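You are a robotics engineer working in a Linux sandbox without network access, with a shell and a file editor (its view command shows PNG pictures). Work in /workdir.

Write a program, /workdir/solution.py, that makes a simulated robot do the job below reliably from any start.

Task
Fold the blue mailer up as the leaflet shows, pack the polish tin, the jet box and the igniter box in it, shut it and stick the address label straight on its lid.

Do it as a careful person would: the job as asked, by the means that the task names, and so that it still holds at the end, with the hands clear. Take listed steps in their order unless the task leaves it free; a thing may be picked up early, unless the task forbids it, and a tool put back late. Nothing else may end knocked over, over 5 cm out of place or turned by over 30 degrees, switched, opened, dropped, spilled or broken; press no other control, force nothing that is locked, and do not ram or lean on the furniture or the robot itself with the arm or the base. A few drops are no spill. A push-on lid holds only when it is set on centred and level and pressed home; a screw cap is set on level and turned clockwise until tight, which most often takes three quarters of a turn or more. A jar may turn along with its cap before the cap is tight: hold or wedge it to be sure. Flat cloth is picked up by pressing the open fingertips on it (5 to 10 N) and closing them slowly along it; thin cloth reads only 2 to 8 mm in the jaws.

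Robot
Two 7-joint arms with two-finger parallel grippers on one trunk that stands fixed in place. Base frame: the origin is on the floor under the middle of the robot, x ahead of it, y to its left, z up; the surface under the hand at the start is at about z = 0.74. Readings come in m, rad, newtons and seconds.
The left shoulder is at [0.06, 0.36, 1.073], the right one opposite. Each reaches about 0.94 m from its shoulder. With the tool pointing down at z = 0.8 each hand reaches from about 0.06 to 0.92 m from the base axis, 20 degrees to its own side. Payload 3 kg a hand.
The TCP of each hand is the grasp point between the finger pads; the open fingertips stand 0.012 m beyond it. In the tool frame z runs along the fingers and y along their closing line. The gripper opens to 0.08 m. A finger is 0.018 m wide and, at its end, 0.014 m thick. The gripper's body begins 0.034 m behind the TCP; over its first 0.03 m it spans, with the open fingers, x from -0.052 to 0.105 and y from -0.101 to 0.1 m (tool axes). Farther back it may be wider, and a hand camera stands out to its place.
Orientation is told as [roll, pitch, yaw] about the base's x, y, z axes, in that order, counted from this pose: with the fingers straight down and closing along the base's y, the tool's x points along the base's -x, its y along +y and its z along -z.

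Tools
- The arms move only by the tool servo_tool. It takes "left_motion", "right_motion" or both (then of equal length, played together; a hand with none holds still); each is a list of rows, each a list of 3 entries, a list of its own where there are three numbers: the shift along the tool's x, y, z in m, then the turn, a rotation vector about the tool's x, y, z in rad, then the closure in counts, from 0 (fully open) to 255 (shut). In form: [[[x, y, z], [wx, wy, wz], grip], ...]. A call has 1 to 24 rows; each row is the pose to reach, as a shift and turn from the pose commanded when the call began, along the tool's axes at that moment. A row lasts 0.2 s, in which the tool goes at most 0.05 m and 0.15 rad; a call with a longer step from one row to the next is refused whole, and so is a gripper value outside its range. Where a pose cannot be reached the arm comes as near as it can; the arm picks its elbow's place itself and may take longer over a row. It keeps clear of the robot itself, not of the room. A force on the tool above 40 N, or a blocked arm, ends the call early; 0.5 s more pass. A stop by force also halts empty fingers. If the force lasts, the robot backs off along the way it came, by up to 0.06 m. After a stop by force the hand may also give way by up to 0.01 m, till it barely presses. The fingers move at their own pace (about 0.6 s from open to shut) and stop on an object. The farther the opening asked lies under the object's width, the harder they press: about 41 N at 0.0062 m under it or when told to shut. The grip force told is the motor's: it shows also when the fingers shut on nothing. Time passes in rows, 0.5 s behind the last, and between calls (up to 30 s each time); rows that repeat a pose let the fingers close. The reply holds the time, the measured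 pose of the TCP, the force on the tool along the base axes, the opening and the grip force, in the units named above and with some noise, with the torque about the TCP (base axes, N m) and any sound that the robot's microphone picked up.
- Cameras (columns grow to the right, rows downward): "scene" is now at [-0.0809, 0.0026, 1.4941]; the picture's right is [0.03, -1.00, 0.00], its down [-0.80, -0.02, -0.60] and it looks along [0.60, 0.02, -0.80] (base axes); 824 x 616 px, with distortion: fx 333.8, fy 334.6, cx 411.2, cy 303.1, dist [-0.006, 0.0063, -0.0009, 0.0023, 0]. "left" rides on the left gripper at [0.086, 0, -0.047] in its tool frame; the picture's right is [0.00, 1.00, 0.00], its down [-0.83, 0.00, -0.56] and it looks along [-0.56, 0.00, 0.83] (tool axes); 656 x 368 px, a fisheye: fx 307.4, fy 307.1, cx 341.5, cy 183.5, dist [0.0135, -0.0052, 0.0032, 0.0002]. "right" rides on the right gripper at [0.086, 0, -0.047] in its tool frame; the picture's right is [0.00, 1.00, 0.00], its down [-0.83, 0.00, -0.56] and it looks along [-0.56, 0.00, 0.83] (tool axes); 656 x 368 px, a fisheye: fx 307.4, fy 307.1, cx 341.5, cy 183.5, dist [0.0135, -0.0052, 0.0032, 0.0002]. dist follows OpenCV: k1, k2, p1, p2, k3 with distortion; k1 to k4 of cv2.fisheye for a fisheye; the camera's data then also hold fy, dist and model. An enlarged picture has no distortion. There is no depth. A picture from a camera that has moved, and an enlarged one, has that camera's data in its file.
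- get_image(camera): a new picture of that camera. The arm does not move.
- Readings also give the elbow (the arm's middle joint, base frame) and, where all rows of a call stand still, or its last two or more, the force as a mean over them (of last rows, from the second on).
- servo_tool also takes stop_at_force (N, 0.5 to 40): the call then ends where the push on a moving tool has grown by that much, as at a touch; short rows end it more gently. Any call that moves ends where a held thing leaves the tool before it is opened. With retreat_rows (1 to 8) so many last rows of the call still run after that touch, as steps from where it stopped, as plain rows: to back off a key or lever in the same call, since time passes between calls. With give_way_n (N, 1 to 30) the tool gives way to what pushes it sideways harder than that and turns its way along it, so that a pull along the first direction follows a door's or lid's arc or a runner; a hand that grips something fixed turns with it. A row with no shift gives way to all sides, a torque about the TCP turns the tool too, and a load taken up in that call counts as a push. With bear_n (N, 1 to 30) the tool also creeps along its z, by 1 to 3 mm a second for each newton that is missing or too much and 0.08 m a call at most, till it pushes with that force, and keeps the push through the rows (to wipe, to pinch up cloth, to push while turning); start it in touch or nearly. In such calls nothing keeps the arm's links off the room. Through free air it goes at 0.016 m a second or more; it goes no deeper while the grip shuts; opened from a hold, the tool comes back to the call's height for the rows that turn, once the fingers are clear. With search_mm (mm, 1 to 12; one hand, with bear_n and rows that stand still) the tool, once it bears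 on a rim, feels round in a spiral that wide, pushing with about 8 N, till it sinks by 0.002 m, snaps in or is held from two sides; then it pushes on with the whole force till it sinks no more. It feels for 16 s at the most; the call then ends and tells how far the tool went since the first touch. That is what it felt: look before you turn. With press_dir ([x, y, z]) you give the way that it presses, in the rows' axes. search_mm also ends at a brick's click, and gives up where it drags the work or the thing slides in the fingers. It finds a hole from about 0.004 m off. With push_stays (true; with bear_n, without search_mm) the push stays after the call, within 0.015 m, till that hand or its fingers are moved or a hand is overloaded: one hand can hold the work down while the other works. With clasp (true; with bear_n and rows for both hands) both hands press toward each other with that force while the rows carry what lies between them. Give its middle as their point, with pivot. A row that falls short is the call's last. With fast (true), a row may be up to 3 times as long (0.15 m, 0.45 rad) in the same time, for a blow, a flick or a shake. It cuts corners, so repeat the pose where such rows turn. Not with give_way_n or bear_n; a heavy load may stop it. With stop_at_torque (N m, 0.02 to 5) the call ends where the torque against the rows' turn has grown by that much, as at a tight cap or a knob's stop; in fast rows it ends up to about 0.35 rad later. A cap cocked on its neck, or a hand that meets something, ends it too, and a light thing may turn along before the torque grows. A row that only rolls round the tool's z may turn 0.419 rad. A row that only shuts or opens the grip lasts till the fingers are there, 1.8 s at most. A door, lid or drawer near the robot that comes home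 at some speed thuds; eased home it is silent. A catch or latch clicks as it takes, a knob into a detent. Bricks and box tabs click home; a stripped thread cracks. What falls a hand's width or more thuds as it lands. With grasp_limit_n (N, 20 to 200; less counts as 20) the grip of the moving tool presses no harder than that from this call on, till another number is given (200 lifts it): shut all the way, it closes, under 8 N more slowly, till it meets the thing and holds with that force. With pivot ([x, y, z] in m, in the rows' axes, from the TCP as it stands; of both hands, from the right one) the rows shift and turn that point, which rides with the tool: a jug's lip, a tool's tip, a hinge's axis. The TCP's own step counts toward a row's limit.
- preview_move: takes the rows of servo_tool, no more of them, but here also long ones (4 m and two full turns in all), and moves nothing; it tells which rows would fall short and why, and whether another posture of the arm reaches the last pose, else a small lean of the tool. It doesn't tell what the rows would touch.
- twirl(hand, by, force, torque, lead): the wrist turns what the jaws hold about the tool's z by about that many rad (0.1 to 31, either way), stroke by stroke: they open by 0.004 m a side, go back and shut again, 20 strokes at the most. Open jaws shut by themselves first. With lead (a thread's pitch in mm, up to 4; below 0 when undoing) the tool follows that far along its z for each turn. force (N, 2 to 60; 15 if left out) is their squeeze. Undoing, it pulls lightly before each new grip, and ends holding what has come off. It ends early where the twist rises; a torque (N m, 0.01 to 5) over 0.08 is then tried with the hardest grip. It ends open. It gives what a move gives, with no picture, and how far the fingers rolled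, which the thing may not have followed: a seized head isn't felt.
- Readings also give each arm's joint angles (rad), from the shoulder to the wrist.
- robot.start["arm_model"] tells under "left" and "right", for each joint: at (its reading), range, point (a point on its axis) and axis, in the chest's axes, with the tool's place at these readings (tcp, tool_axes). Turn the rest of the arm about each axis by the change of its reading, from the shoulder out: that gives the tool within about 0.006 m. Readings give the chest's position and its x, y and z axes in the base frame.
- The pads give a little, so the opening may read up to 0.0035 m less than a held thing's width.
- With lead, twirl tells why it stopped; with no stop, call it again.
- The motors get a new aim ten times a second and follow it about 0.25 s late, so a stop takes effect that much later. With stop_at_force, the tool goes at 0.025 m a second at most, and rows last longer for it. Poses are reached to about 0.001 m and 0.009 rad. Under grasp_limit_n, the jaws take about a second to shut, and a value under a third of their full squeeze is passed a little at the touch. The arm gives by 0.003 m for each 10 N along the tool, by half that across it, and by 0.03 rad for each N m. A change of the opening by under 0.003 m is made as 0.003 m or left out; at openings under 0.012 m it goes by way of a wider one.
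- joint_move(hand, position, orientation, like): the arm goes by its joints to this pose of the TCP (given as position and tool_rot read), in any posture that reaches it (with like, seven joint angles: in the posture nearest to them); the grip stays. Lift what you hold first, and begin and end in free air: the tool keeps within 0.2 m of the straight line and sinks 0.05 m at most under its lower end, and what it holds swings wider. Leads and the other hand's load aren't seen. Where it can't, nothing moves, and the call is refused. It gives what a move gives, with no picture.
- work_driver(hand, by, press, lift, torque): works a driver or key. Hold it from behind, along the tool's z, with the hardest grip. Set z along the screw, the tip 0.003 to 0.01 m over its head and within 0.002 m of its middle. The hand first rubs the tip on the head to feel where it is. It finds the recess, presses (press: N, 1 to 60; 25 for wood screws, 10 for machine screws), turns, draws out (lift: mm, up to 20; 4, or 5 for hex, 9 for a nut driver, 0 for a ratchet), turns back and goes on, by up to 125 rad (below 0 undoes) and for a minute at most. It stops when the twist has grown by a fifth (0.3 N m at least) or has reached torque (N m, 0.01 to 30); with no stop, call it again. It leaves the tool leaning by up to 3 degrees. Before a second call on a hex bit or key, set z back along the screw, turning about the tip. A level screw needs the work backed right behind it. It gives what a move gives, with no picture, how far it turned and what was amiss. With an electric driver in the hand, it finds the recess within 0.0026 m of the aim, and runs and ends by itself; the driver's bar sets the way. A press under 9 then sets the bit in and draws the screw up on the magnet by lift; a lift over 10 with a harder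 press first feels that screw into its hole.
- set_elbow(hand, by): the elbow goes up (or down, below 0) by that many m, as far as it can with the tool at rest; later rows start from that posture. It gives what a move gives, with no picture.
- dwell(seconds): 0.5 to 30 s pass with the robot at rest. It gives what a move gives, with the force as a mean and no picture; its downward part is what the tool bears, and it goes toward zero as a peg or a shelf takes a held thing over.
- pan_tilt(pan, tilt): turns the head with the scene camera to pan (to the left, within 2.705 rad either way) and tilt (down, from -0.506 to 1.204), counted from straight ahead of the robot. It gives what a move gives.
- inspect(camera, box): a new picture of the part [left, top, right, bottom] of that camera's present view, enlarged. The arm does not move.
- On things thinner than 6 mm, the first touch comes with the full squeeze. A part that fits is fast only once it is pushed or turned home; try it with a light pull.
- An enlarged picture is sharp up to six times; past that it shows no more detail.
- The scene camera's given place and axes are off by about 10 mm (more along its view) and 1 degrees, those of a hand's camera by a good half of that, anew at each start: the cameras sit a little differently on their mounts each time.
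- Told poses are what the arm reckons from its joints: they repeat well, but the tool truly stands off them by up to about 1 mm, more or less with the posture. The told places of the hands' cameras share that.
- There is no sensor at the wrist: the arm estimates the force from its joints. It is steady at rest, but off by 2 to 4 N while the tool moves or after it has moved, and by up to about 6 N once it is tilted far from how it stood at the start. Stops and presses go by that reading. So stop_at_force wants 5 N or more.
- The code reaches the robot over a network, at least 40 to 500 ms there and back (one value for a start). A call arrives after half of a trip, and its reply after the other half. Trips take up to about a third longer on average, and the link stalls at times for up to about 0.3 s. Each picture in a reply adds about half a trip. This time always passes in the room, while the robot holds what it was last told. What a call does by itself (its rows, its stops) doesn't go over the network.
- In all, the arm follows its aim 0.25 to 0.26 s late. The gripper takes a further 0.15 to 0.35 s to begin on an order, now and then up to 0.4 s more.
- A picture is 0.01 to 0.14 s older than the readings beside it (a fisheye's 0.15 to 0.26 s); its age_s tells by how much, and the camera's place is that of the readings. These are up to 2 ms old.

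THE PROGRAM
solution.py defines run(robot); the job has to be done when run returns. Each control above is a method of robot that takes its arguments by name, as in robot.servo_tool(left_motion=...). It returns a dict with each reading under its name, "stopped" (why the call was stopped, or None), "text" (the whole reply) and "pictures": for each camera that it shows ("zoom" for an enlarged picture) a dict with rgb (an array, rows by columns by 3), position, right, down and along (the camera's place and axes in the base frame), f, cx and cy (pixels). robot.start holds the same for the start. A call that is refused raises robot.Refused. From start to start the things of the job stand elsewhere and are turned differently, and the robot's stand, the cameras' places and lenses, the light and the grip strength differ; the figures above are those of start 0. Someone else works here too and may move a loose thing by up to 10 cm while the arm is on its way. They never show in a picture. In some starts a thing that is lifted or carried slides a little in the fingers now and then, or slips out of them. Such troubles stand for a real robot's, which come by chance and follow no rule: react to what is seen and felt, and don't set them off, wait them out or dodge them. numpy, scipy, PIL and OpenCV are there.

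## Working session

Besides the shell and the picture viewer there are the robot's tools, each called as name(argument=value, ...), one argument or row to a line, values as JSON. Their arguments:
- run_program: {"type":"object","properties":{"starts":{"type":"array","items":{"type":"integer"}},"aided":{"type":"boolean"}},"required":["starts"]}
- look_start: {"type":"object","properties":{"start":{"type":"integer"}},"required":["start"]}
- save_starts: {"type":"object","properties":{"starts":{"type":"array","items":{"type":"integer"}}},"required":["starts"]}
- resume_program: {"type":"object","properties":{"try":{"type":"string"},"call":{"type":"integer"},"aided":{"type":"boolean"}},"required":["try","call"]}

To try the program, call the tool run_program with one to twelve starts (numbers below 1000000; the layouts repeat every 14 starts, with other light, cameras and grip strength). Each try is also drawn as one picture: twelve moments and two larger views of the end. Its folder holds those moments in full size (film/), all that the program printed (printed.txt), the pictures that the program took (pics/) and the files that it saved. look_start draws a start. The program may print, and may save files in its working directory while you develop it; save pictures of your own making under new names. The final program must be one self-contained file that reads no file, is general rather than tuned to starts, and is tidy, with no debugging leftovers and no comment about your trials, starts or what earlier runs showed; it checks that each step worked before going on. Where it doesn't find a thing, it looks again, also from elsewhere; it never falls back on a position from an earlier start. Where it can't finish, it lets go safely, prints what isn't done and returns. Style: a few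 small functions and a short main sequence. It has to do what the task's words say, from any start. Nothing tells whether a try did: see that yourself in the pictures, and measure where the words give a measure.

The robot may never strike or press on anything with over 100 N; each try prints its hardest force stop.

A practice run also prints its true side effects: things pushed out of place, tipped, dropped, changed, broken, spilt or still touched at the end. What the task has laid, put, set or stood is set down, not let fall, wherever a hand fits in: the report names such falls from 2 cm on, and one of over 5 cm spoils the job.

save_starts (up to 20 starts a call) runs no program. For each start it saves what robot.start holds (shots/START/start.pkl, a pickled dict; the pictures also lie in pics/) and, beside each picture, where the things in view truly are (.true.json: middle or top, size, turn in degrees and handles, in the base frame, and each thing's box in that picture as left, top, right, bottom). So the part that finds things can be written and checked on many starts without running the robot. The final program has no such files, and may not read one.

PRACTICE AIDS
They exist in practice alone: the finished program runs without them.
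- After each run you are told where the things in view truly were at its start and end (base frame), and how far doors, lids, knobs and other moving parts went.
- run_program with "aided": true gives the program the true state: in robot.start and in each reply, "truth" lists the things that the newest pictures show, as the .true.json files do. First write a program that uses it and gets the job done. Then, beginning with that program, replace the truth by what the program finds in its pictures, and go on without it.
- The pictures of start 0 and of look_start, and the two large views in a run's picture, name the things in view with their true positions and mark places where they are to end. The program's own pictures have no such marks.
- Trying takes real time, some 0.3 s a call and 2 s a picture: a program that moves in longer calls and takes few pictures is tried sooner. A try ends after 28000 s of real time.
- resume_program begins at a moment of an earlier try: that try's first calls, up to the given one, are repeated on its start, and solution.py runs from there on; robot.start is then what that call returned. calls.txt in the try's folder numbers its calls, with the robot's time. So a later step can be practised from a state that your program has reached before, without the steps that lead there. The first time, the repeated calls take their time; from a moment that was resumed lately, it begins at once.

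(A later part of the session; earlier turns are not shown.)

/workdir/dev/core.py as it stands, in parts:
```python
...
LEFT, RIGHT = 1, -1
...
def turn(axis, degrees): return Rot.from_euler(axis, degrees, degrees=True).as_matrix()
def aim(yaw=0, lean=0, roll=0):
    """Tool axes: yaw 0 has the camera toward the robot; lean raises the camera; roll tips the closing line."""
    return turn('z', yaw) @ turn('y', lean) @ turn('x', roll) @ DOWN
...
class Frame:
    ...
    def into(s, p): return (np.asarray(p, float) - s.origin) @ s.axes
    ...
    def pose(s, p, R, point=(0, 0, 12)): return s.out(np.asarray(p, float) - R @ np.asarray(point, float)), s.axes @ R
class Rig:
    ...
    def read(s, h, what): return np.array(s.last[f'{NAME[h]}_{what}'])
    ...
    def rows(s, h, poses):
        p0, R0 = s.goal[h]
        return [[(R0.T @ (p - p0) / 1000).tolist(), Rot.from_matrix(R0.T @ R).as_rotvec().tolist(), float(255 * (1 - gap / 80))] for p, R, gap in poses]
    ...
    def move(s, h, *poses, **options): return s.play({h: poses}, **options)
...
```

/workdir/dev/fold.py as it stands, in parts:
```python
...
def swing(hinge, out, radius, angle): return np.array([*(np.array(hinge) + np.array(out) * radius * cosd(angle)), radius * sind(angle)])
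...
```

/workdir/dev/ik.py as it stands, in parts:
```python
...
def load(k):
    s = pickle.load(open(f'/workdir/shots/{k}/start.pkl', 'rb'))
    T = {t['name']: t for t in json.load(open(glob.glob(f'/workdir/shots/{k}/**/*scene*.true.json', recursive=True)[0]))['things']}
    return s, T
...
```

```bash
cd /workdir && cat dev/geo.py dev/dry.py
```

```text
"""Local geometry model: hand, arm, mailer; distances and drawing (mm, mailer frame)."""
import numpy as np, cv2, pickle, itertools
from scipy.spatial.transform import Rotation as Rot
from scipy.spatial import ConvexHull
def box(x, y, z): return np.array(list(itertools.product(x, y, z)), float)
def ring(r, z, n=12, c=(0, 0)): return np.array([[c[0] + r * np.cos(a), c[1] + r * np.sin(a), k] for a in np.arange(n) * 2 * np.pi / n for k in z])
def hand_parts(o):
    P = {}
    for s, n in ((1, '+'), (-1, '-')):
        y = lambda a, b: (s * (o / 2 + a), s * (o / 2 + b))
        P['pad' + n] = box((-9, 9), y(0, 14), (-8, 12))
        P['shank' + n] = np.vstack([box((-9, 9), y(8, 15), (-8,)), box((-10.5, 10.5), y(12, 26), (-26, -36))])
    P['body'] = np.vstack([box((-18, 18), (-94, 94), (-34,)), box((-20, 20), (-101, 101), (-42,)), box((-30, 30), (-92, 92), (-88, -100)), box((-20, 20), (-100, 100), (-100,))])
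    P['block'] = box((-53, -30), (-16, 16), (-50, -90))
    c, a, d = np.array([86, 0, -47.]), np.array([-.56, 0, .83]), np.array([-.83, 0, -.56])
    P['cam'] = np.array([c + i * a + j * d + [0, k, 0] for i in (-28, -2) for j in (-12, 12) for k in (-12, 12)])
    P['stalk'] = np.vstack([box((28,), (-6, 6), (-98, -86)), box((90,), (-6, 6), (-74, -62))])
    P['wrist'] = ring(45, (-112, -200))
    P['knob'] = box((-28, 24), (-88, -30), (-110, -160))
    P['plug'] = box((-12, 12), (40, 100), (-100, -135))
    return P
def pan(pts): return np.array(pts, float)
EAR = [(0, -28.5), (4, -29.5), (53, -29.5), (56, -26.5), (56, 15), (32, 27), (0, 28.5)]
def panels(A):
    """A: angles in degrees by name. Returns name -> (origin, axes, 2D polygon (t away from the hinge, w along it))."""
    g = lambda n: np.radians(A.get(n, 0)); out = {}
    def child(par, at, d, ang, name, poly):
        o, X = par; e = X @ np.array([d[0], d[1], 0.]); n = X[:, 2]; w = np.cross(n, e)
        Y = np.column_stack([e * np.cos(ang) + n * np.sin(ang), w, n * np.cos(ang) - e * np.sin(ang)])
        f = (o + X @ np.array([at[0], at[1], 0.]), Y); out[name] = (*f, pan(poly)); return f
    rect = lambda t, w: [(0, -w), (t, -w), (t, w), (0, w)]
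    base = (np.array([0, 0, 1.5]), np.eye(3)); out['base'] = (*base, pan([(-61.5, -98), (61.5, -98), (61.5, 98), (-61.5, 98)]))
    fw = child(base, (-61.5, 0), (-1, 0), g('FW'), 'FW', rect(62.5, 96.5)); bw = child(base, (61.5, 0), (1, 0), g('BW'), 'BW', rect(63, 96.5))
    lid = child(bw, (63, 0), (1, 0), g('lid'), 'lid', rect(119.6, 88.5))
    child(lid, (119.6, 0), (1, 0), g('TF'), 'TF', [(0, -83), (40, -83), (51, -76), (56, -62), (56, 62), (51, 76), (40, 83), (0, 83)])
    for s, n in ((1, 'L'), (-1, 'R')):
        child(fw, (32.2, -s * 95), (0, -s), g(n + 'FE'), n + 'FE', [(t, s * w) for t, w in EAR])
        child(bw, (32.2, s * 95), (0, s), g(n + 'BE'), n + 'BE', [(t, -s * w) for t, w in EAR])
        child(lid, (0, s * 87), (0, s), g(n + 'LW'), n + 'LW', [(t, -s * w) for t, w in [(0, 3), (10, 4), (20, 10), (37, 28), (53, 54), (53, 96), (0, 115)]])
        ow = child(base, (0, s * 98.3), (0, s), g(n + 'OW'), n + 'OW', rect(63.1, 63.5))
        wt = child(ow, (63.1, 0), (1, 0), g(n + 'WT'), n + 'WT', rect(6.8, 59.5))
        child(wt, (6.8, 0), (1, 0), g(n + 'IW'), n + 'IW', [(0, -59.5), (62, -57), (65, -45), (65, 45), (62, 57), (0, 59.5)])
    return out
def solids(A): return {n: np.array([o + X @ [t, w, k] for t, w in P for k in (-1.5, 1.5)]) for n, (o, X, P) in panels(A).items()}
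def place(parts, p, R): return {n: v @ R.T + p for n, v in parts.items()}
_dirs = np.random.default_rng(0).normal(size=(150, 3)); _dirs /= np.linalg.norm(_dirs, axis=1)[:, None]
def dist(a, b):
    """signed distance of two convex point sets"""
    ca, cb = a.mean(0), b.mean(0); D = (a[:, None] - b[None]).reshape(-1, 3)
    lo = (D @ _dirs.T).min(0).max()
    if lo > 25: return lo
    return ConvexHull(D, qhull_options='QJ').equations[:, 3].max()
def clear(H, S, limit=6, skip=()):
    r = []
    for n, a in H.items():
        if a[:, 2].min() < limit and not n.startswith('pad'): r.append((round(a[:, 2].min(), 1), n, 'table'))
        for m, b in S.items():
            if (n[:3], m) in skip: continue
            d = dist(a, b)
            if d < limit: r.append((round(d, 1), n, m))
    return sorted(r)
def draw(groups, view, size=420, span=520, centre=(0, 0, 90)):
    az, el = np.radians(view); f = np.array([np.cos(el) * np.cos(az), np.cos(el) * np.sin(az), -np.sin(el)]); r = np.array([np.sin(az), -np.cos(az), 0]); dn = np.cross(f, r)
    im = np.full((size, size, 3), 255, np.uint8); Z = np.full((size, size), 1e9); yy, xx = np.mgrid[:size, :size]
    for G, col in groups:
        for v in G.values():
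            q = (v - centre) @ np.column_stack([r, dn, f]) * size / span + [size / 2, size / 2, 0]; h = ConvexHull(q, qhull_options='QJ')
            for s, e in zip(h.simplices, h.equations):
                if e[2] > -1e-3: continue
                m = np.zeros((size, size), np.uint8); cv2.fillConvexPoly(m, np.round(q[s, :2]).astype(np.int32), 1); m = m > 0
                z = np.clip(-(e[0] * xx[m] + e[1] * yy[m] + e[3]) / e[2], q[s, 2].min(), q[s, 2].max()); k = z < Z[m]
                idx = (yy[m][k], xx[m][k]); Z[idx] = z[k]; im[idx] = np.array(col) * (.62 + .38 * (e[:3] @ [-.35, -.6, -.72]))
    return im
"""Kinematic dry run of solution.py on saved starts: python3 dev/dry.py [layouts] ; reports tight spots by source line."""
import sys, io, contextlib, inspect as insp
sys.path.insert(0, '/workdir/dev')
exec(open('/workdir/dev/chk.py').read())
from multiprocessing import Pool
KIDS = {'FW': ['LFE', 'RFE'], 'BW': ['LBE', 'RBE', 'lid'], 'lid': ['TF', 'LLW', 'RLW'], 'LOW': ['LWT'], 'LWT': ['LIW'], 'ROW': ['RWT'], 'RWT': ['RIW']}
def hidden(A):
    out = [n for n, a in A.items() if a is None]
    for n in out: out += KIDS.get(n, [])
    return out
class Fake:
    Refused = RuntimeError
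    def __init__(s, k, env):
        s.k, s.env = k, env; st, T = load(k); s.T = list(T.values()); s.start = dict(st, truth=s.T); s.M, s.arms, _ = layout(k)
        s.q = {h: s.arms[h].q0.copy() for h in NAME}; s.cmd = {h: Rig(s).goal[h] for h in NAME}; s.gap = {h: 80 for h in NAME}; s.bad = {}; s.done = dict(s.cmd); s.rows = 0; s.calls = 0; s.trace = []; s.props = {}
        for n in ('polish tin', 'jet box', 'igniter box', 'address label'):
            t = T[n]; c = s.M.into(np.array(t['centre']) * 1000); X = turn('z', t['yaw'] - s.M.yaw); a, b = np.array(t['size'][:2]) * 500
            s.props[n] = (geo.ring(27, (-8.5, 8.5)) if 'tin' in n else geo.box((-a, a), (-b, b), (-.3, .3) if 'label' in n else (-8.5, 8.5))) @ X.T + c
        s.props['feeder'] = geo.box((-60, 60), (-24, 94), (-75, 0)) @ X.T + c
    def reply(s):
        r = dict(s.start, text='head pan')
        for h, n in NAME.items():
            p, R = s.cmd[h]; r[n + '_position'] = list(p / 1000); r[n + '_tool_rot'] = list(Rot.from_matrix(R @ DOWN).as_euler('xyz')); r[n + '_opening'] = s.gap[h] / 1000; r[n + '_joint angles'] = list(s.q[h])
        r['pictures'] = dict(s.start['pictures'], zoom=s.start['pictures']['scene']); return r
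    def flag(s, kind, value, note=''):
        if (s.where, kind) not in s.bad or value < s.bad[s.where, kind][0]: s.bad[s.where, kind] = (value, note)
    def servo_tool(s, left_motion=None, right_motion=None, **o):
        F = [f for f in insp.stack(0) if f.filename == 'sol' and not isinstance(f.frame.f_locals.get('s', f.frame.f_locals.get('self')), s.env['Rig'])]
        s.where = '>'.join(f'{f.function}:{f.lineno}' for f in F[::-1][1:][-3:]) or f'run:{F[0].lineno}'
        N = s.env['_expect'].pop('frame', None)
        if N:
            s.props = {n: N.into(s.M.out(v)) for n, v in s.props.items()}; s.M = N
            s.T[:] = [dict(t, centre=list(N.origin / 1000), yaw=N.yaw - 90) if t['name'] == 'blue mailer' else t for t in s.T]
        rows = {h: m for h, m in ((LEFT, left_motion), (RIGHT, right_motion)) if m}; base = dict(s.cmd); n = len(next(iter(rows.values()))); s.calls += 1; s.rows += n
        for i in range(n):
            moved = False
            for h, m in rows.items():
                p0, R0 = base[h]; s.cmd[h] = p, R = p0 + R0 @ m[i][0] * 1000, R0 @ Rot.from_rotvec(m[i][1]).as_matrix(); s.gap[h] = 80 * (1 - m[i][2] / 255)
                if np.linalg.norm(p - s.done[h][0]) + 300 * np.linalg.norm(R - s.done[h][1]) > (14 if i < n - 1 else 1):
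                    s.q[h], e, mg = s.arms[h].ik(p / 1000, R, s.q[h], 12); s.done[h] = p, R; moved = True
                    if e > 1e-3: s.flag(NAME[h][0] + ' UNREACH', -round(e * 1000), f'j{mg.argmin() + 1}')
                    elif mg.min() < .25: s.flag(NAME[h][0] + ' joint', round(mg.min(), 2), f'j{mg.argmin() + 1}')
            if not moved: continue
            C = {h: caps(s.arms[h], s.q[h]) for h in NAME}
            d = min((round(seg(*a[:2], *b[:2]) - a[2] - b[2]), n1 + '/' + n2) for n1, a in C[LEFT].items() for n2, b in C[RIGHT].items())
            if d[0] < 22: s.flag('arms', d[0], d[1] + (' %s %s' % (s.q[LEFT].round(1), s.q[RIGHT].round(1)) + str([s.M.into(s.cmd[h][0]).round() for h in NAME]) + str([s.M.into(np.array(C[h]['w'][:2])).round().tolist() for h in NAME]) if VERB else ''))
            H = {h: geo.place(geo.hand_parts(s.gap[h]), s.M.into(s.cmd[h][0]), s.M.axes.T @ s.cmd[h][1]) for h in NAME}
            if d[0] < 70:
                for dd, a, b in geo.clear(H[LEFT], H[RIGHT], 8):
                    if b != 'table': s.flag('hands', round(dd), a + '/' + b)
            A = s.env['_expect']; S = {n: v for n, v in geo.solids({k: v or 0 for k, v in A.items()}).items() if n not in hidden(A)}
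            S.update({n: v for n, v in s.props.items() if n not in hidden(A)})
            for h in rows:
                if s.cmd[h][0][2] < 1150:
                    for dd, a, b in geo.clear({n: v for n, v in H[h].items() if n[:3] != 'pad'}, S, 3): s.flag(f'{NAME[h][0]} {a}/{b}', round(dd))
        if s.k == SHOW[0]: s.trace.append((s.where, {h: geo.place(geo.hand_parts(s.gap[h]), s.M.into(s.cmd[h][0]), s.M.axes.T @ s.cmd[h][1]) for h in NAME}, {k: v or 0 for k, v in s.env['_expect'].items()}))
        return s.reply()
    def __getattr__(s, name): return lambda **o: s.reply()
SHOW = [0]; import os; VERB = os.environ.get('V')
def one(k):
    env = {'DRY': True}; exec(compile(open('/workdir/solution.py').read(), 'sol', 'exec'), env); f = Fake(k, env)
    with contextlib.redirect_stdout(io.StringIO()): env['run'](f)
    return f.bad, f.calls, f.rows
if __name__ == '__main__':
    ks = [int(a) for a in sys.argv[1:]] or [0, 1, 4, 8, 10, 11, 13]
    with Pool(2) as P: res = P.map(one, ks)
    agg = {}
    for k, (bad, c, r) in zip(ks, res):
        for key, (v, note) in bad.items(): agg.setdefault(key, []).append((v, k, note))
    for (where, kind), L in agg.items():
        L.sort(); print(where, kind, L[0][0], L[0][2], 'in', ','.join(str(k) for _, k, _ in L))
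    print('calls, rows', res[0][1:])
```

View /workdir/a.png

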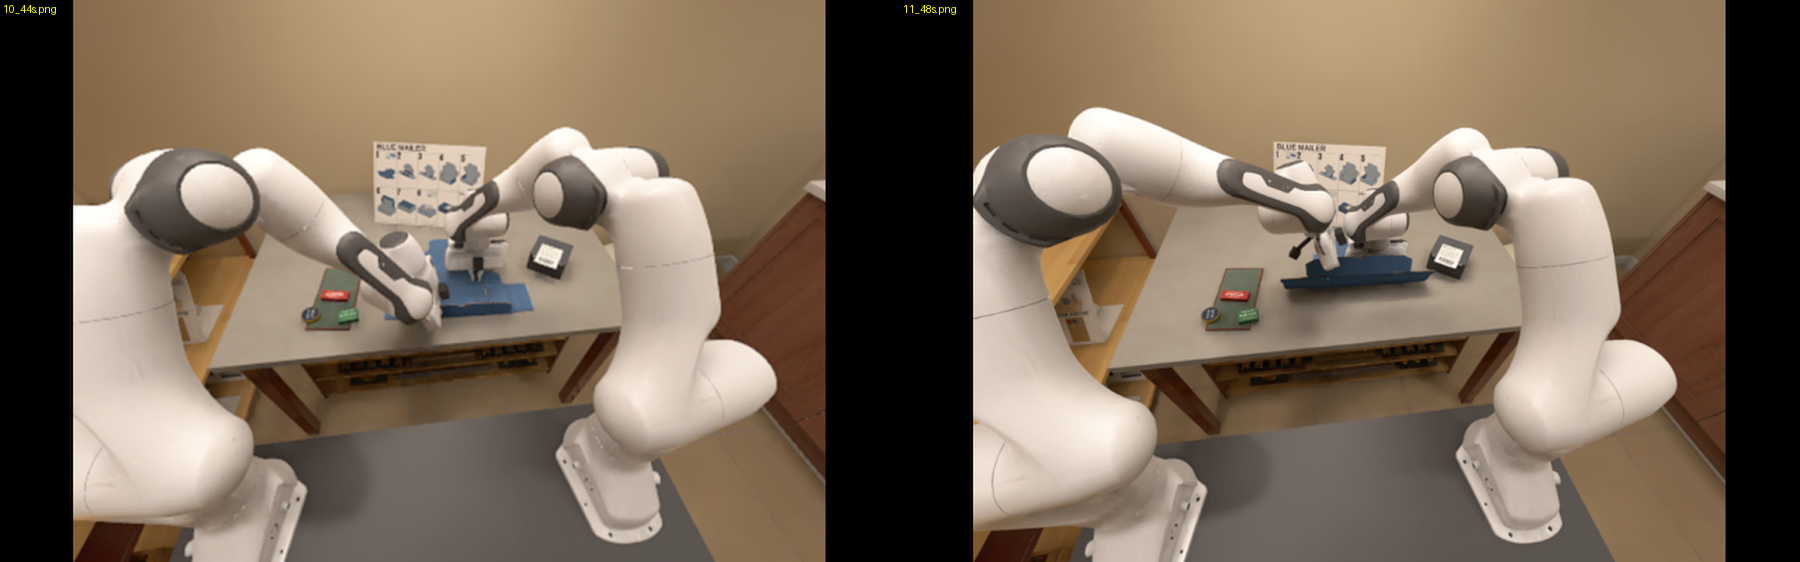

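```bash
cd /workdir && cat runs/081_start1/printed.txt | tail -30; tail -12 runs/081_start1/calls.txt | cut -c1-400; cat dev/chk.py dev/ik.py mk mont pr
```

```text
== stage 0 at t 0.0
after [0. 0. 1.] y0 t0
== stage 1 at t 3.2
hold r F[-2.9  1.3 20.3] e[0. 0. 0.] o79.6
in l F[-10.1   3.3   1.1] e[-4.4  0.1 -0. ] o0.0
edge found at -2.8932955463205587
down l F[-13.8   6.1  10.6] e[-4.4  0.   4. ] o0.0
  at 72 r 62.8 N 9.4 P 4.8 Fv -6.5
after [4. 0. 1.] y0 t0 FW=33.0
== stage 2 at t 27.0
pinched l F[-0.6  1.   1.4] e[-0.2 -0.7  0.4] o3.0 r F[ 1.4 -0.5 20.4] e[ 2.4 -0.5  0. ] o79.8
hold r F[-6.5 -2.6 17.2] e[0. 0. 0.] o0.0
OFF left 65.3 0.098
halted [36.  1. 57.] y0 t64 BW=63.6 FW=39.1 ROW=1.3
18 27.6 s inspect
19 29.1 s servo_tool
20 32.4 s servo_tool
21 33.8 s servo_tool
22 34.7 s servo_tool
23 38.6 s servo_tool
24 40.4 s servo_tool
25 41.7 s servo_tool
26 44.1 s servo_tool
27 47.6 s servo_tool
28 47.9 s inspect
29 48.2 s inspect
"""Local checks: reach, arm-arm clearance, hand vs card."""
import sys; sys.path.insert(0, '/workdir/dev')
from ik import *
import geo
exec(open('/workdir/dev/core.py').read()); exec(open('/workdir/dev/dbg.py').read())
def seg(a, b, c, d):
    s = np.linspace(0, 1, 14)[:, None]; P, Q = a + (b - a) * s, c + (d - c) * s
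    return np.linalg.norm(P[:, None] - Q[None], axis=2).min()
def caps(arm, q):
    x, R, P, A = arm.fk(q); x = x * 1000; P = P * 1000; z, y = R[:, 2], R[:, 1]
    A[4] *= np.sign(A[4] @ (P[5] - P[3])); A[5] *= np.sign(arm.A[5] @ np.cross([0, 0, 1], arm.P[6] - arm.P[5])) * -np.sign(arm.P[0][1])
    return {'hand': (x - 68 * z - 72 * y, x - 68 * z + 72 * y, 33), 'l7': (x - 130 * z, x - 240 * z, 47), 'l6': (x - 207 * z, P[5], 48), 'w': (P[5] - 20 * A[5], P[5] + 65 * A[5], 48),
            'fore': (P[5] + 55 * A[5], P[5] - 190 * A[4] + 40 * A[5], 40), 'fore2': (P[5] - 200 * A[4], P[3], 62)}
_L = {}
def layout(k):
    if k not in _L:
        s, T = load(k); _L[k] = (truth_frame(T.values()), {h: Arm(s, NAME[h]) for h in NAME}, T)
    return _L[k]
def seed(arm, h, p, R):
    q = arm.q0.copy(); d = p[:2] - arm.P[0][:2]; az = np.arctan2(d[1], d[0]); yaw = np.degrees(np.arctan2(-R[1, 0], -R[0, 0]))
    mid = arm.lim[6].mean(); j7 = (-h * (az - np.radians(yaw)) - mid + np.pi) % (2 * np.pi) - np.pi + mid
    return np.array([-h * az, .2, 0, 2.0, 0, 1.0, np.clip(j7, *arm.lim[6])])
def check(tag, poses, angles=None, gaps={}, layouts=(0, 4, 8, 10, 13, 1), limit=5, skip=()):
    """poses: hand -> (tip uvh, R, point)"""
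    worst = (9, None); near = (999,); bad = []
    for k in layouts:
        M, arms, _ = layout(k); C = {}
        for h, w in poses.items():
            p, R = M.pose(*w); q, e, m = arms[h].ik(p / 1000, R, seed(arms[h], h, p / 1000, R)); C[h] = caps(arms[h], q)
            if e > 5e-4: bad.append(f'{NAME[h][0]}{k}')
            elif m.min() < worst[0]: worst = (round(m.min(), 2), f'{NAME[h][0]}{k}j{m.argmin() + 1}')
        if len(C) == 2: near = min(near, min((round(seg(*a[:2], *b[:2]) - a[2] - b[2]), k, n, m) for n, a in C[LEFT].items() for m, b in C[RIGHT].items()))
    F = Frame([0, 0, 0], 0); H = {h: geo.place(geo.hand_parts(gaps.get(h, 0)), *F.pose(*w)) for h, w in poses.items()}; hits = []
    if angles is not None:
        S = geo.solids(angles)
        for h in H: hits += [(NAME[h][0], float(d), a, b) for d, a, b in geo.clear(H[h], S, limit, skip) if not (a[:3] == 'pad' and abs(d) < .3)]
    if len(H) == 2: hits += [('lr', float(d), a, b) for d, a, b in geo.clear(H[LEFT], H[RIGHT], limit) if b != 'table']
    print(tag, 'UNREACH ' + ','.join(bad) if bad else '', 'margin %s %s' % worst, near if len(near) > 1 else '', ' '.join('%s:%s/%s=%.0f' % (h, a, b, d) for h, d, a, b in hits))
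    return H
def picture(scenes, views=((0, 35), (90, 5), (0, 89.9)), size=330):
    rows = [np.hstack([geo.draw([(geo.solids(A), (90, 140, 220))] + [(G, (235, 235, 225) if h == LEFT else (240, 200, 170)) for h, G in H.items()], v, size) for v in views]) for H, A in scenes]
    cv2.imwrite('/workdir/a.png', np.vstack(rows)[..., ::-1])
_C = {}
def solve(k, h, w):
    key = (k, h, tuple(np.round(w[0], 1)), w[1].round(3).tobytes(), tuple(w[2]) if len(w) > 2 else None)
    if key not in _C:
        M, arms, _ = layout(k); p, R = M.pose(*w); q, e, m = arms[h].ik(p / 1000, R, seed(arms[h], h, p / 1000, R), 30)
        _C[key] = (caps(arms[h], q), m.min() if e < 5e-4 else -1, m.argmin() + 1, q)
    return _C[key]
def score(poses, layouts):
    mm, dd = 9, 999
    for k in layouts:
        S = {h: solve(k, h, w) for h, w in poses.items()}; mm = min(mm, *[s[1] for s in S.values()])
        if len(S) == 2: dd = min(dd, min(seg(*a[:2], *b[:2]) - a[2] - b[2] for a in S[LEFT][0].values() for b in S[RIGHT][0].values()))
    return round(mm, 2), round(dd)
import numpy as np, pickle, json, glob
from scipy.spatial.transform import Rotation as Rot
def load(k):
    s = pickle.load(open(f'/workdir/shots/{k}/start.pkl', 'rb'))
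    T = {t['name']: t for t in json.load(open(glob.glob(f'/workdir/shots/{k}/**/*scene*.true.json', recursive=True)[0]))['things']}
    return s, T
def rod(a, t):
    K = np.array([[0, -a[2], a[1]], [a[2], 0, -a[0]], [-a[1], a[0], 0]]); return np.eye(3) + np.sin(t) * K + (1 - np.cos(t)) * K @ K
class Arm:
    def __init__(s, start, h):
        m = start['arm_model'][h]; c = np.array(start['chest position'])
        s.q0 = np.array(m['at']); s.lim = np.array(m['range']); s.P = np.array(m['point']) + c; s.A = np.array(m['axis']); s.A /= np.linalg.norm(s.A, axis=1)[:, None]
        s.tcp = np.array(m['tcp']) + c; s.R = Rot.from_matrix(np.array(m['tool_axes']).T).as_matrix()
    def fk(s, q):
        R = np.eye(3); t = np.zeros(3); P = []; A = []
        for i in range(7):
            P.append(R @ s.P[i] + t); A.append(R @ s.A[i]); Ri = rod(s.A[i], q[i] - s.q0[i]); t = R @ (s.P[i] - Ri @ s.P[i]) + t; R = R @ Ri
        return R @ s.tcp + t, R @ s.R, np.array(P), np.array(A)
    def ik(s, p, R, q, n=60):
        q = q.copy(); mid = s.lim.mean(1); half = np.diff(s.lim)[:, 0] / 2
        for it in range(n):
            x, Q, P, A = s.fk(q); e = np.r_[p - x, .3 * Rot.from_matrix(R @ Q.T).as_rotvec()]
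            if np.linalg.norm(e) < 1e-4 and it > 3: break
            J = np.vstack([np.cross(A, x - P).T, .3 * A.T]); Ji = J.T @ np.linalg.inv(J @ J.T + 1e-4 * np.eye(6))
            g = -.15 * ((q - mid) / half) ** 5; g[2] -= .02 * q[2]
            d = Ji @ e + (np.eye(7) - np.linalg.pinv(J) @ J) @ g; q = np.clip(q + d * min(1, .25 / (abs(d).max() + 1e-9)), s.lim[:, 0], s.lim[:, 1])
        return q, np.linalg.norm(e), (half - abs(q - mid))
#!/bin/bash
cat dev/core.py dev/dbg.py "$@" > solution.py; python3 -m py_compile solution.py
#!/usr/bin/env python3
"""mont RUNDIR|last [pattern] [cols] [width] [first] [count] -> a.png"""
import sys,glob,os
from PIL import Image,ImageDraw
a=sys.argv[1:]+[None]*6
d=sorted(glob.glob('runs/*'))[-1] if a[0] in(None,'last') else (glob.glob(f'runs/{a[0]}*') or [a[0]])[0]
fs=sorted(glob.glob(f"{d}/{a[1] or 'pics/*zoom.png'}"))
cols=int(a[2] or 3); w=int(a[3] or 600)
if a[4] and ',' in a[4]: fs=[fs[int(i)] for i in a[4].split(',') if i]
else: fs=fs[int(a[4] or 0):][:int(a[5] or 99)]
ims=[Image.open(f).convert('RGB') for f in fs]; ims=[i.resize((w,int(i.height*w/i.width)),Image.LANCZOS) for i in ims]
h=max(i.height for i in ims); W=Image.new('RGB',(cols*w,-(-len(ims)//cols)*h))
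for k,(i,f) in enumerate(zip(ims,fs)):
    i=i.point(lambda v:int(255*(v/255)**.75)); ImageDraw.Draw(i).text((3,3),os.path.basename(f),fill='yellow'); W.paste(i,(k%cols*w,k//cols*h))
W.save('a.png'); print(d,len(fs),W.size)
#!/bin/bash
d=$(ls -d runs/* | tail -1); [ -n "$1" ] && d=$(ls -d runs/$1*); cat $d/printed.txt | cut -c1-260
```

```bash
cd /workdir && cat > dev/t.py <<'E'
import sys; sys.path.insert(0,'dev')
from ik import *
names=set()
for k in range(14):
    s,T=load(k); names|=set(n for n in T if 'blue mailer ' not in n)
    print(k,' | '.join('%s %d,%d y%d'%(n[:7],t['centre'][0]*1000,t['centre'][1]*1000,t['yaw']) for n,t in T.items() if 'blue mailer ' not in n and 'centre' in t))
print(names)
s,T=load(0)
for n,t in T.items():
    if 'blue mailer ' not in n: print(t)
E
python3 dev/t.py; python3 dev/dry.py 1 0 9 2>&1 | grep -i "crease_back\|raise_front"
```

```text
0 blue ma 424,26 y-85 | polish  383,353 y-48 | jet box 420,427 y4 | igniter 484,385 y-91 | address 516,-352 y-70 | spares  492,386 y-87
1 blue ma 515,-117 y-92 | polish  501,329 y-176 | jet box 485,219 y97 | igniter 568,267 y-100 | address 614,-428 y-126 | spares  576,266 y-96 | label f 643,-449 y-126
2 blue ma 477,-56 y-94 | polish  433,240 y110 | jet box 424,323 y46 | igniter 515,280 y-92 | address 531,-451 y-61 | spares  523,280 y-88
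3 blue ma 466,-48 y-91 | polish  626,303 y-100 | jet box 435,309 y17 | igniter 547,316 y-104 | address 534,-364 y-124 | label f 563,-384 y-124
4 blue ma 522,85 y-100 | polish  490,332 y-135 | jet box 473,443 y-179 | igniter 573,413 y-99 | address 587,-232 y-127 | spares  581,412 y-95
5 blue ma 423,25 y-96 | polish  560,352 y-97 | jet box 377,367 y27 | igniter 481,362 y-101 | address 508,-302 y-103 | spares  489,361 y-97 | label f 542,-310 y-103
6 blue ma 565,17 y-89 | polish  521,289 y-174 | jet box 571,414 y56 | igniter 651,380 y-105 | address 644,-388 y-70 | label f 677,-376 y-70
7 blue ma 442,20 y-90 | polish  580,407 y-80 | jet box 391,415 y53 | igniter 501,394 y-84 | address 510,-362 y-75 | spares  509,395 y-80
8 blue ma 366,-165 y-91 | polish  499,216 y-106 | jet box 342,302 y-25 | igniter 422,239 y-110 | address 431,-508 y-104 | spares  429,236 y-106 | label f 465,-517 y-104 | mailer  867,-156 y-93
9 blue ma 528,4 y-93 | polish  679,363 y-76 | jet box 482,276 y-127 | igniter 601,343 y-80 | address 580,-412 y-75 | spares  609,345 y-76
10 blue ma 418,77 y-91 | polish  560,431 y-85 | jet box 376,385 y-150 | igniter 480,424 y-89 | address 504,-324 y-58
11 blue ma 519,-56 y-82 | polish  514,246 y-136 | jet box 467,332 y118 | igniter 587,278 y-93 | address 620,-429 y-119 | spares  595,278 y-89
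12 blue ma 426,80 y-90 | polish  575,406 y-86 | jet box 390,349 y112 | igniter 495,401 y-90 | address 494,-261 y-113 | spares  503,402 y-86 | mailer  903,69 y-82
13 blue ma 572,24 y-91 | polish  691,408 y-75 | jet box 549,408 y-84 | igniter 613,388 y-79 | address 660,-385 y-76 | spares  621,390 y-75 | label f 695,-377 y-76
{'mailer leaflet', 'blue mailer', 'address label', 'spares board', 'igniter box', 'polish tin', 'jet box', 'label feeder'}
{'name': 'blue mailer', 'centre': [0.424, 0.026, 0.741], 'size': [0.196, 0.123, 0.003], 'yaw': -85.0, 'tilt': 0, 'foot_top_z': [0.74, 0.743], 'box': [369, 295, 445, 337]}
{'name': 'polish tin', 'centre': [0.383, 0.353, 0.757], 'size': [0.054, 0.054, 0.017], 'yaw': -48.0, 'tilt': 0, 'foot_top_z': [0.749, 0.766], 'box': [268, 312, 291, 333]}
{'name': 'jet box', 'centre': [0.42, 0.427, 0.757], 'size': [0.056, 0.04, 0.017], 'yaw': 4.0, 'tilt': 0, 'foot_top_z': [0.749, 0.766], 'box': [245, 300, 267, 321]}
{'name': 'igniter box', 'centre': [0.484, 0.385, 0.757], 'size': [0.085, 0.032, 0.017], 'yaw': -91.0, 'tilt': 0, 'foot_top_z': [0.749, 0.766], 'box': [260, 285, 295, 298]}
{'name': 'address label', 'centre': [0.516, -0.352, 0.815], 'size': [0.07, 0.095, 0.0], 'yaw': -70.0, 'tilt': 0, 'foot_top_z': [0.814, 0.816], 'box': [528, 258, 570, 289]}
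{'name': 'spares board', 'centre': [0.492, 0.386, 0.744], 'size': [0.13, 0.25, 0.009], 'yaw': -87.0, 'tilt': 0, 'foot_top_z': [0.74, 0.749], 'box': [245, 259, 309, 331]}
<lambda>:383>raise_front:155 r joint 0.24 j4 in 0
```

```bash
cd /workdir && python3 - <<'E'
from PIL import Image, ImageDraw
import pickle, numpy as np
W=Image.new('RGB',(4*480,4*300))
for k in range(14):
    s=pickle.load(open(f'shots/{k}/start.pkl','rb')); im=Image.fromarray(s['pictures']['scene']['rgb']).crop((172,120,652,420))
    ImageDraw.Draw(im).text((3,3),str(k),fill='yellow'); W.paste(im,(k%4*480,k//4*300))
W.save('a.png')
E
```

```text
(no output)
```

View /workdir/a.png

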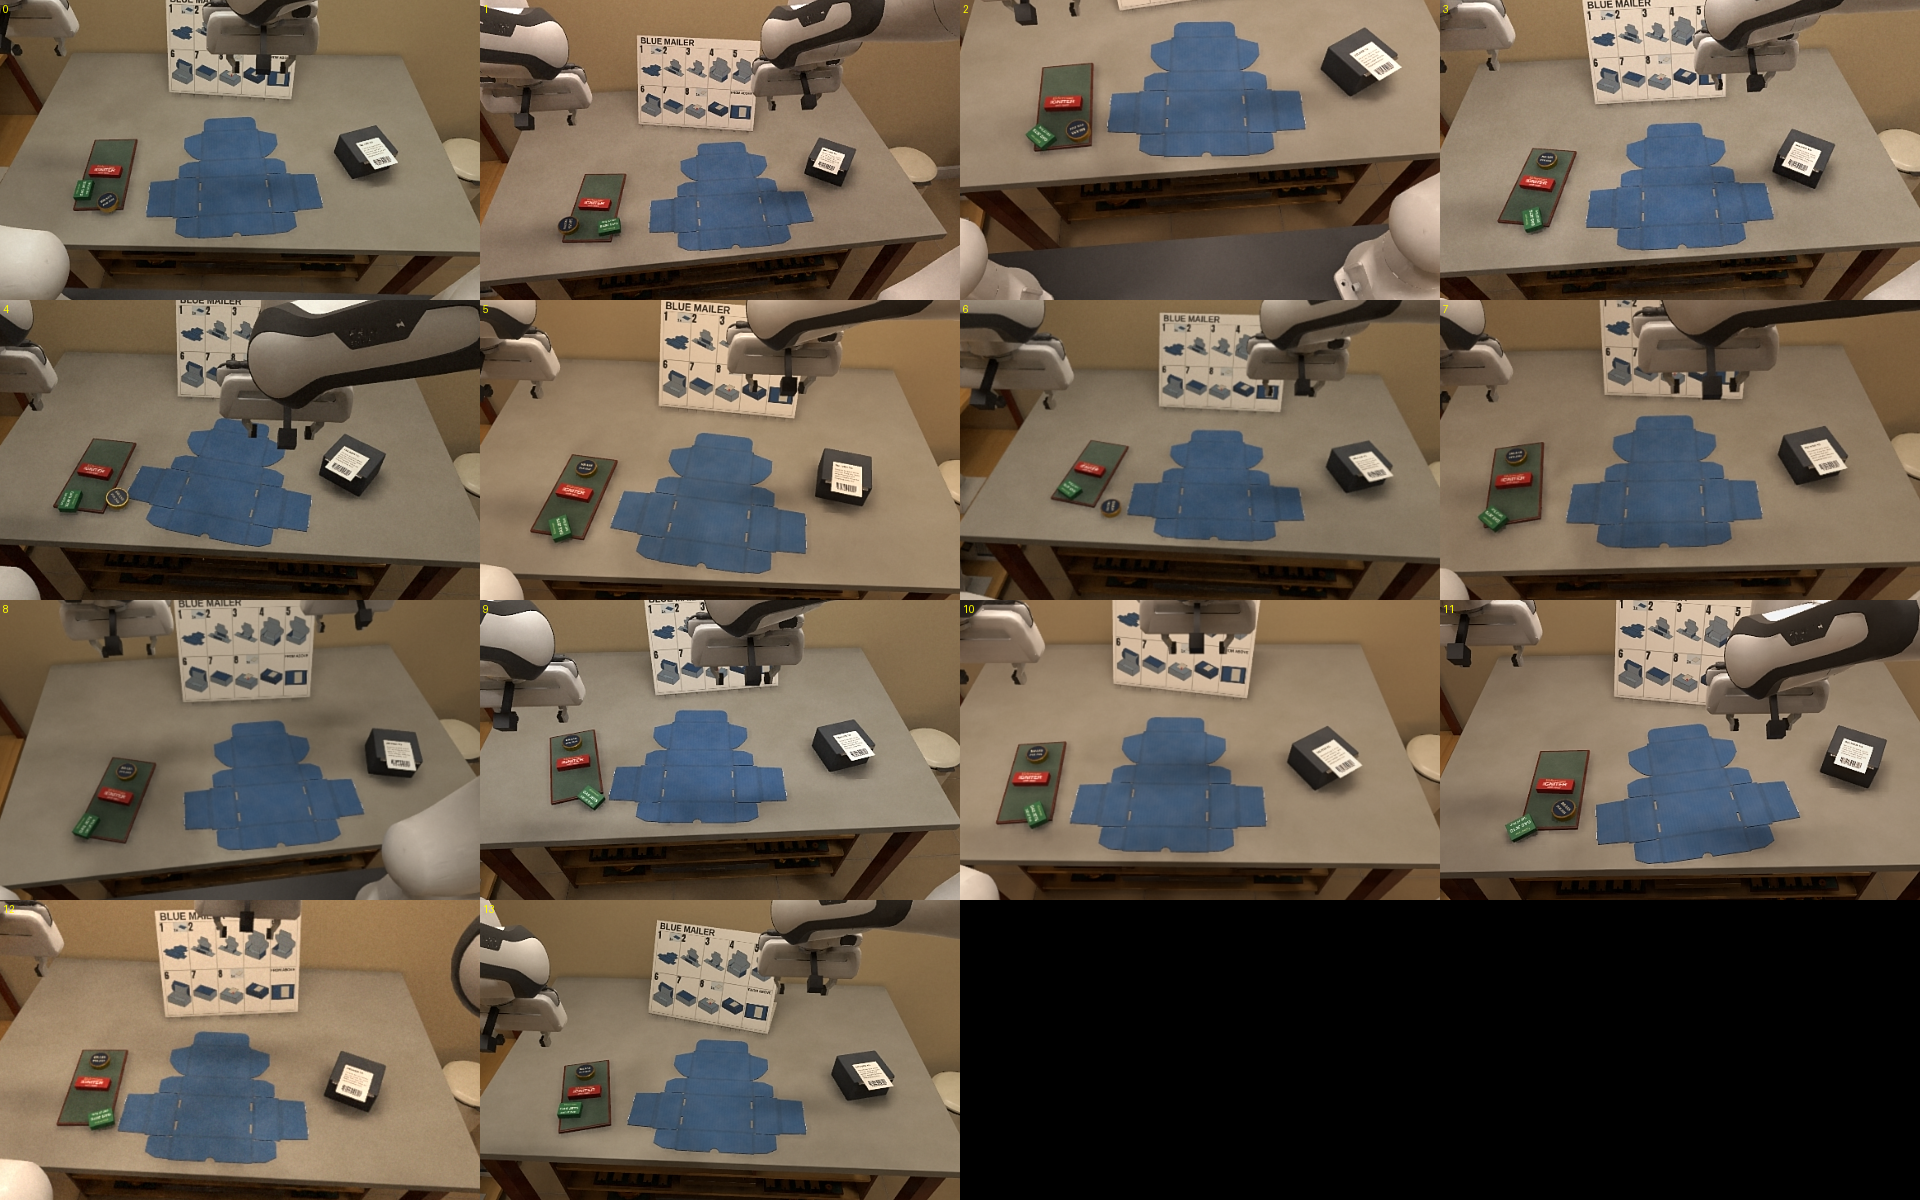

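```bash
cd /workdir && cat > dev/e8.py <<'E'
def run(robot):
    g = Rig(robot); M = Frame((519, -117, 740), -2); A = LEFT; v = 66
    print(g.read(LEFT, 'joint angles'), g.read(RIGHT, 'joint angles'), M.into(g.goal[A][0]))
    R = aim(-90 * A, -20); point = R.T @ [0, 0, -40.5] + [0, 0, 12]
    def base_at(a): return M.pose(swing((61.5, v), (-1, 0), 123, a) + [0, 0, 1.5], turn('y', a / 5) @ R, point)
    r = robot.preview_move(left_motion=g.rows(A, [(*base_at(k), 0) for k in range(4, 85, 5)])); print(r['text'][:1500])
    for k in range(4, 85, 10):
        try: g.move(A, base_at(k))
        except Halt: pass
        print(k, g.read(LEFT, 'joint angles'), g.read(RIGHT, 'joint angles'), g.read(LEFT, 'elbow'))
E
./mk dev/fold.py dev/e8.py
```

```text
(no output)
```

resume_program(
  try="081_start1",
  call=26,
  aided=true,
)

```text
start 1: the program ran to its end; ended at 54 s after 10 calls; force stops 0; side effects: kit box front is still touched; kit box back is still touched; picture: runs/082_start1/film.png
truly, at the start (base frame, m): blue mailer middle [0.515, -0.117, 0.741], turned -92.0 degrees; polish tin middle [0.501, 0.329, 0.757], turned -176.0 degrees; blue mailer inside top [0.519, -0.117, 0.743], turned -92.0 degrees; jet box middle [0.485, 0.219, 0.757], turned 97.0 degrees; igniter box middle [0.568, 0.267, 0.757], turned -100.0 degrees; address label middle [0.614, -0.428, 0.815], turned -126.0 degrees; blue mailer right back ear middle [0.603, -0.242, 0.741], turned to 0.0 degrees (shut 90.0, open 0.0); blue mailer right outer wall middle [0.511, -0.247, 0.741], turned to 0.0 degrees (shut 90.0, open 0.0); blue mailer right wall top middle [0.51, -0.282, 0.741], turned to 0.0 degrees (shut 90.0, open 0.0); blue mailer right inner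 wall middle [0.509, -0.316, 0.741], turned to 0.0 degrees (shut 90.0, open 0.0); blue mailer right lid wing middle [0.697, -0.233, 0.741], turned to 0.0 degrees (shut 90.0, open 0.0); spares board middle [0.576, 0.266, 0.744], turned -96.0 degrees; label feeder middle [0.643, -0.449, 0.777], turned -126.0 degrees; blue mailer back wall middle [0.608, -0.12, 0.741], turned to -0.0 degrees (shut 90.0, open 0.0); blue mailer right front ear middle [0.42, -0.236, 0.741], turned to -0.0 degrees (shut 90.0, open 0.0); blue mailer lid middle [0.699, -0.123, 0.741], turned to -0.0 degrees (shut 90.0, open 0.0)
truly, at the end (base frame, m): blue mailer middle [0.556, -0.117, 0.797], turned -93.0 degrees; polish tin middle [0.501, 0.329, 0.757], turned -176.0 degrees; blue mailer inside top [0.559, -0.117, 0.794], turned -93.0 degrees; jet box middle [0.485, 0.219, 0.757], turned 97.0 degrees; igniter box middle [0.568, 0.267, 0.757], turned -100.0 degrees; address label middle [0.614, -0.428, 0.815], turned -126.0 degrees; blue mailer left front ear middle [0.541, 0.006, 0.881], turned to 0.0 degrees (shut 90.0, open 0.0); blue mailer right back ear middle [0.608, -0.241, 0.742], turned to 0.2 degrees (shut 90.0, open 0.0); blue mailer back wall middle [0.615, -0.119, 0.742], turned to 63.2 degrees (shut 90.0, open 0.0); blue mailer front wall middle [0.536, -0.116, 0.882], turned to 40.8 degrees (shut 90.0, open 0.0); blue mailer right outer wall middle [0.551, -0.247, 0.797], turned to 2.0 degrees (shut 90.0, open 0.0); blue mailer right lid wing middle [0.702, -0.234, 0.742], turned to 0.3 degrees (shut 90.0, open 0.0); blue mailer right wall top middle [0.551, -0.281, 0.798], turned to -0.0 degrees (shut 90.0, open 0.0); blue mailer lid middle [0.706, -0.123, 0.742], turned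 to 0.4 degrees (shut 90.0, open 0.0); blue mailer left outer wall middle [0.562, 0.013, 0.797], turned to 0.6 degrees (shut 90.0, open 0.0); blue mailer left wall top middle [0.564, 0.048, 0.797], turned to -0.0 degrees (shut 90.0, open 0.0)
truly, parts that move: blue mailer right back ear turns from 90 (shut) to 0 (open) degrees: 0 at the start, 0 to 0.2 on the way, 0.2 at the end; blue mailer right outer wall turns from 90 (shut) to 0 (open) degrees: 0 at the start, 0 to 2 on the way, 2 at the end; blue mailer right wall top turns from 90 (shut) to 0 (open) degrees: 0 at the start, 0 to 0 on the way, -0 at the end; blue mailer right inner wall turns from 90 (shut) to 0 (open) degrees: 0 at the start, 0 to 0 on the way, -0 at the end; blue mailer right lid wing turns from 90 (shut) to 0 (open) degrees: 0 at the start, 0 to 0.3 on the way, 0.3 at the end; blue mailer back wall turns from 90 (shut) to 0 (open) degrees: -0 at the start, -0 to 63.2 on the way, 63.2 at the end; blue mailer right front ear turns from 90 (shut) to 0 (open) degrees: -0 at the start, -0 to -0 on the way, 0 at the end; blue mailer lid turns from 90 (shut) to 0 (open) degrees: -0 at the start, -0 to 0.4 on the way, 0.4 at the end
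[ 0.136  0.623  0.565  2.269 -0.168  0.14  -0.862] [ 0.197  0.756  0.089  1.773  0.073  1.014 -2.882] [-62.16592629  69.57282234  53.9       ]
left hand would fall short: row 14, 15, 16, 17 (row 14: the arm would meet the other arm; short by 0.007 m and 0.017 rad; no clear posture reaches the last pose from here; it does with the tool turned by [-0.157, -0.175, 0.122] rad about the base axes)
4 [ 0.105  0.614  0.595  2.265 -0.157  0.175 -0.873] [ 0.197  0.756  0.089  1.773  0.073  1.012 -2.882] [0.2922 0.289  1.292 ]
14 [ 0.049  0.581  0.656  2.25  -0.082  0.262 -0.929] [ 0.197  0.756  0.089  1.772  0.073  1.014 -2.882] [0.285  0.2991 1.301 ]
24 [-0.01   0.562  0.714  2.211 -0.045  0.367 -0.951] [ 0.197  0.756  0.089  1.772  0.073  1.012 -2.882] [0.282  0.308  1.3071]
34 [-0.047  0.552  0.747  2.164 -0.019  0.459 -0.965] [ 0.197  0.756  0.091  1.772  0.073  1.011 -2.883] [0.28   0.3139 1.31  ]
44 [-7.200e-02  5.570e-01  7.660e-01  2.098e+00  2.000e-03  5.590e-01
 -9.810e-01] [ 0.197  0.756  0.091  1.772  0.073  1.011 -2.882] [0.2812 0.319  1.31  ]
54 [-0.079  0.576  0.766  2.016  0.01   0.658 -0.986] [ 0.197  0.756  0.091  1.772  0.073  1.011 -2.882] [0.286  0.3198 1.306 ]
64 [-0.075  0.611  0.757  1.92   0.014  0.757 -0.99 ] [ 0.197  0.757  0.091  1.77   0.072  1.009 -2.882] [0.2941 0.321  1.2969]
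OFF left 19.7 0.025
74 [-0.073  0.616  0.756  1.904  0.012  0.77  -0.99 ] [ 0.197  0.757  0.091  1.77   0.072  1.009 -2.882] [0.2951 0.3209 1.296 ]
OFF left 42.4 0.06
84 [-0.073  0.616  0.756  1.904  0.012  0.77  -0.99 ] [ 0.197  0.757  0.091  1.77   0.072  1.009 -2.882] [0.2951 0.3209 1.296 ]
```

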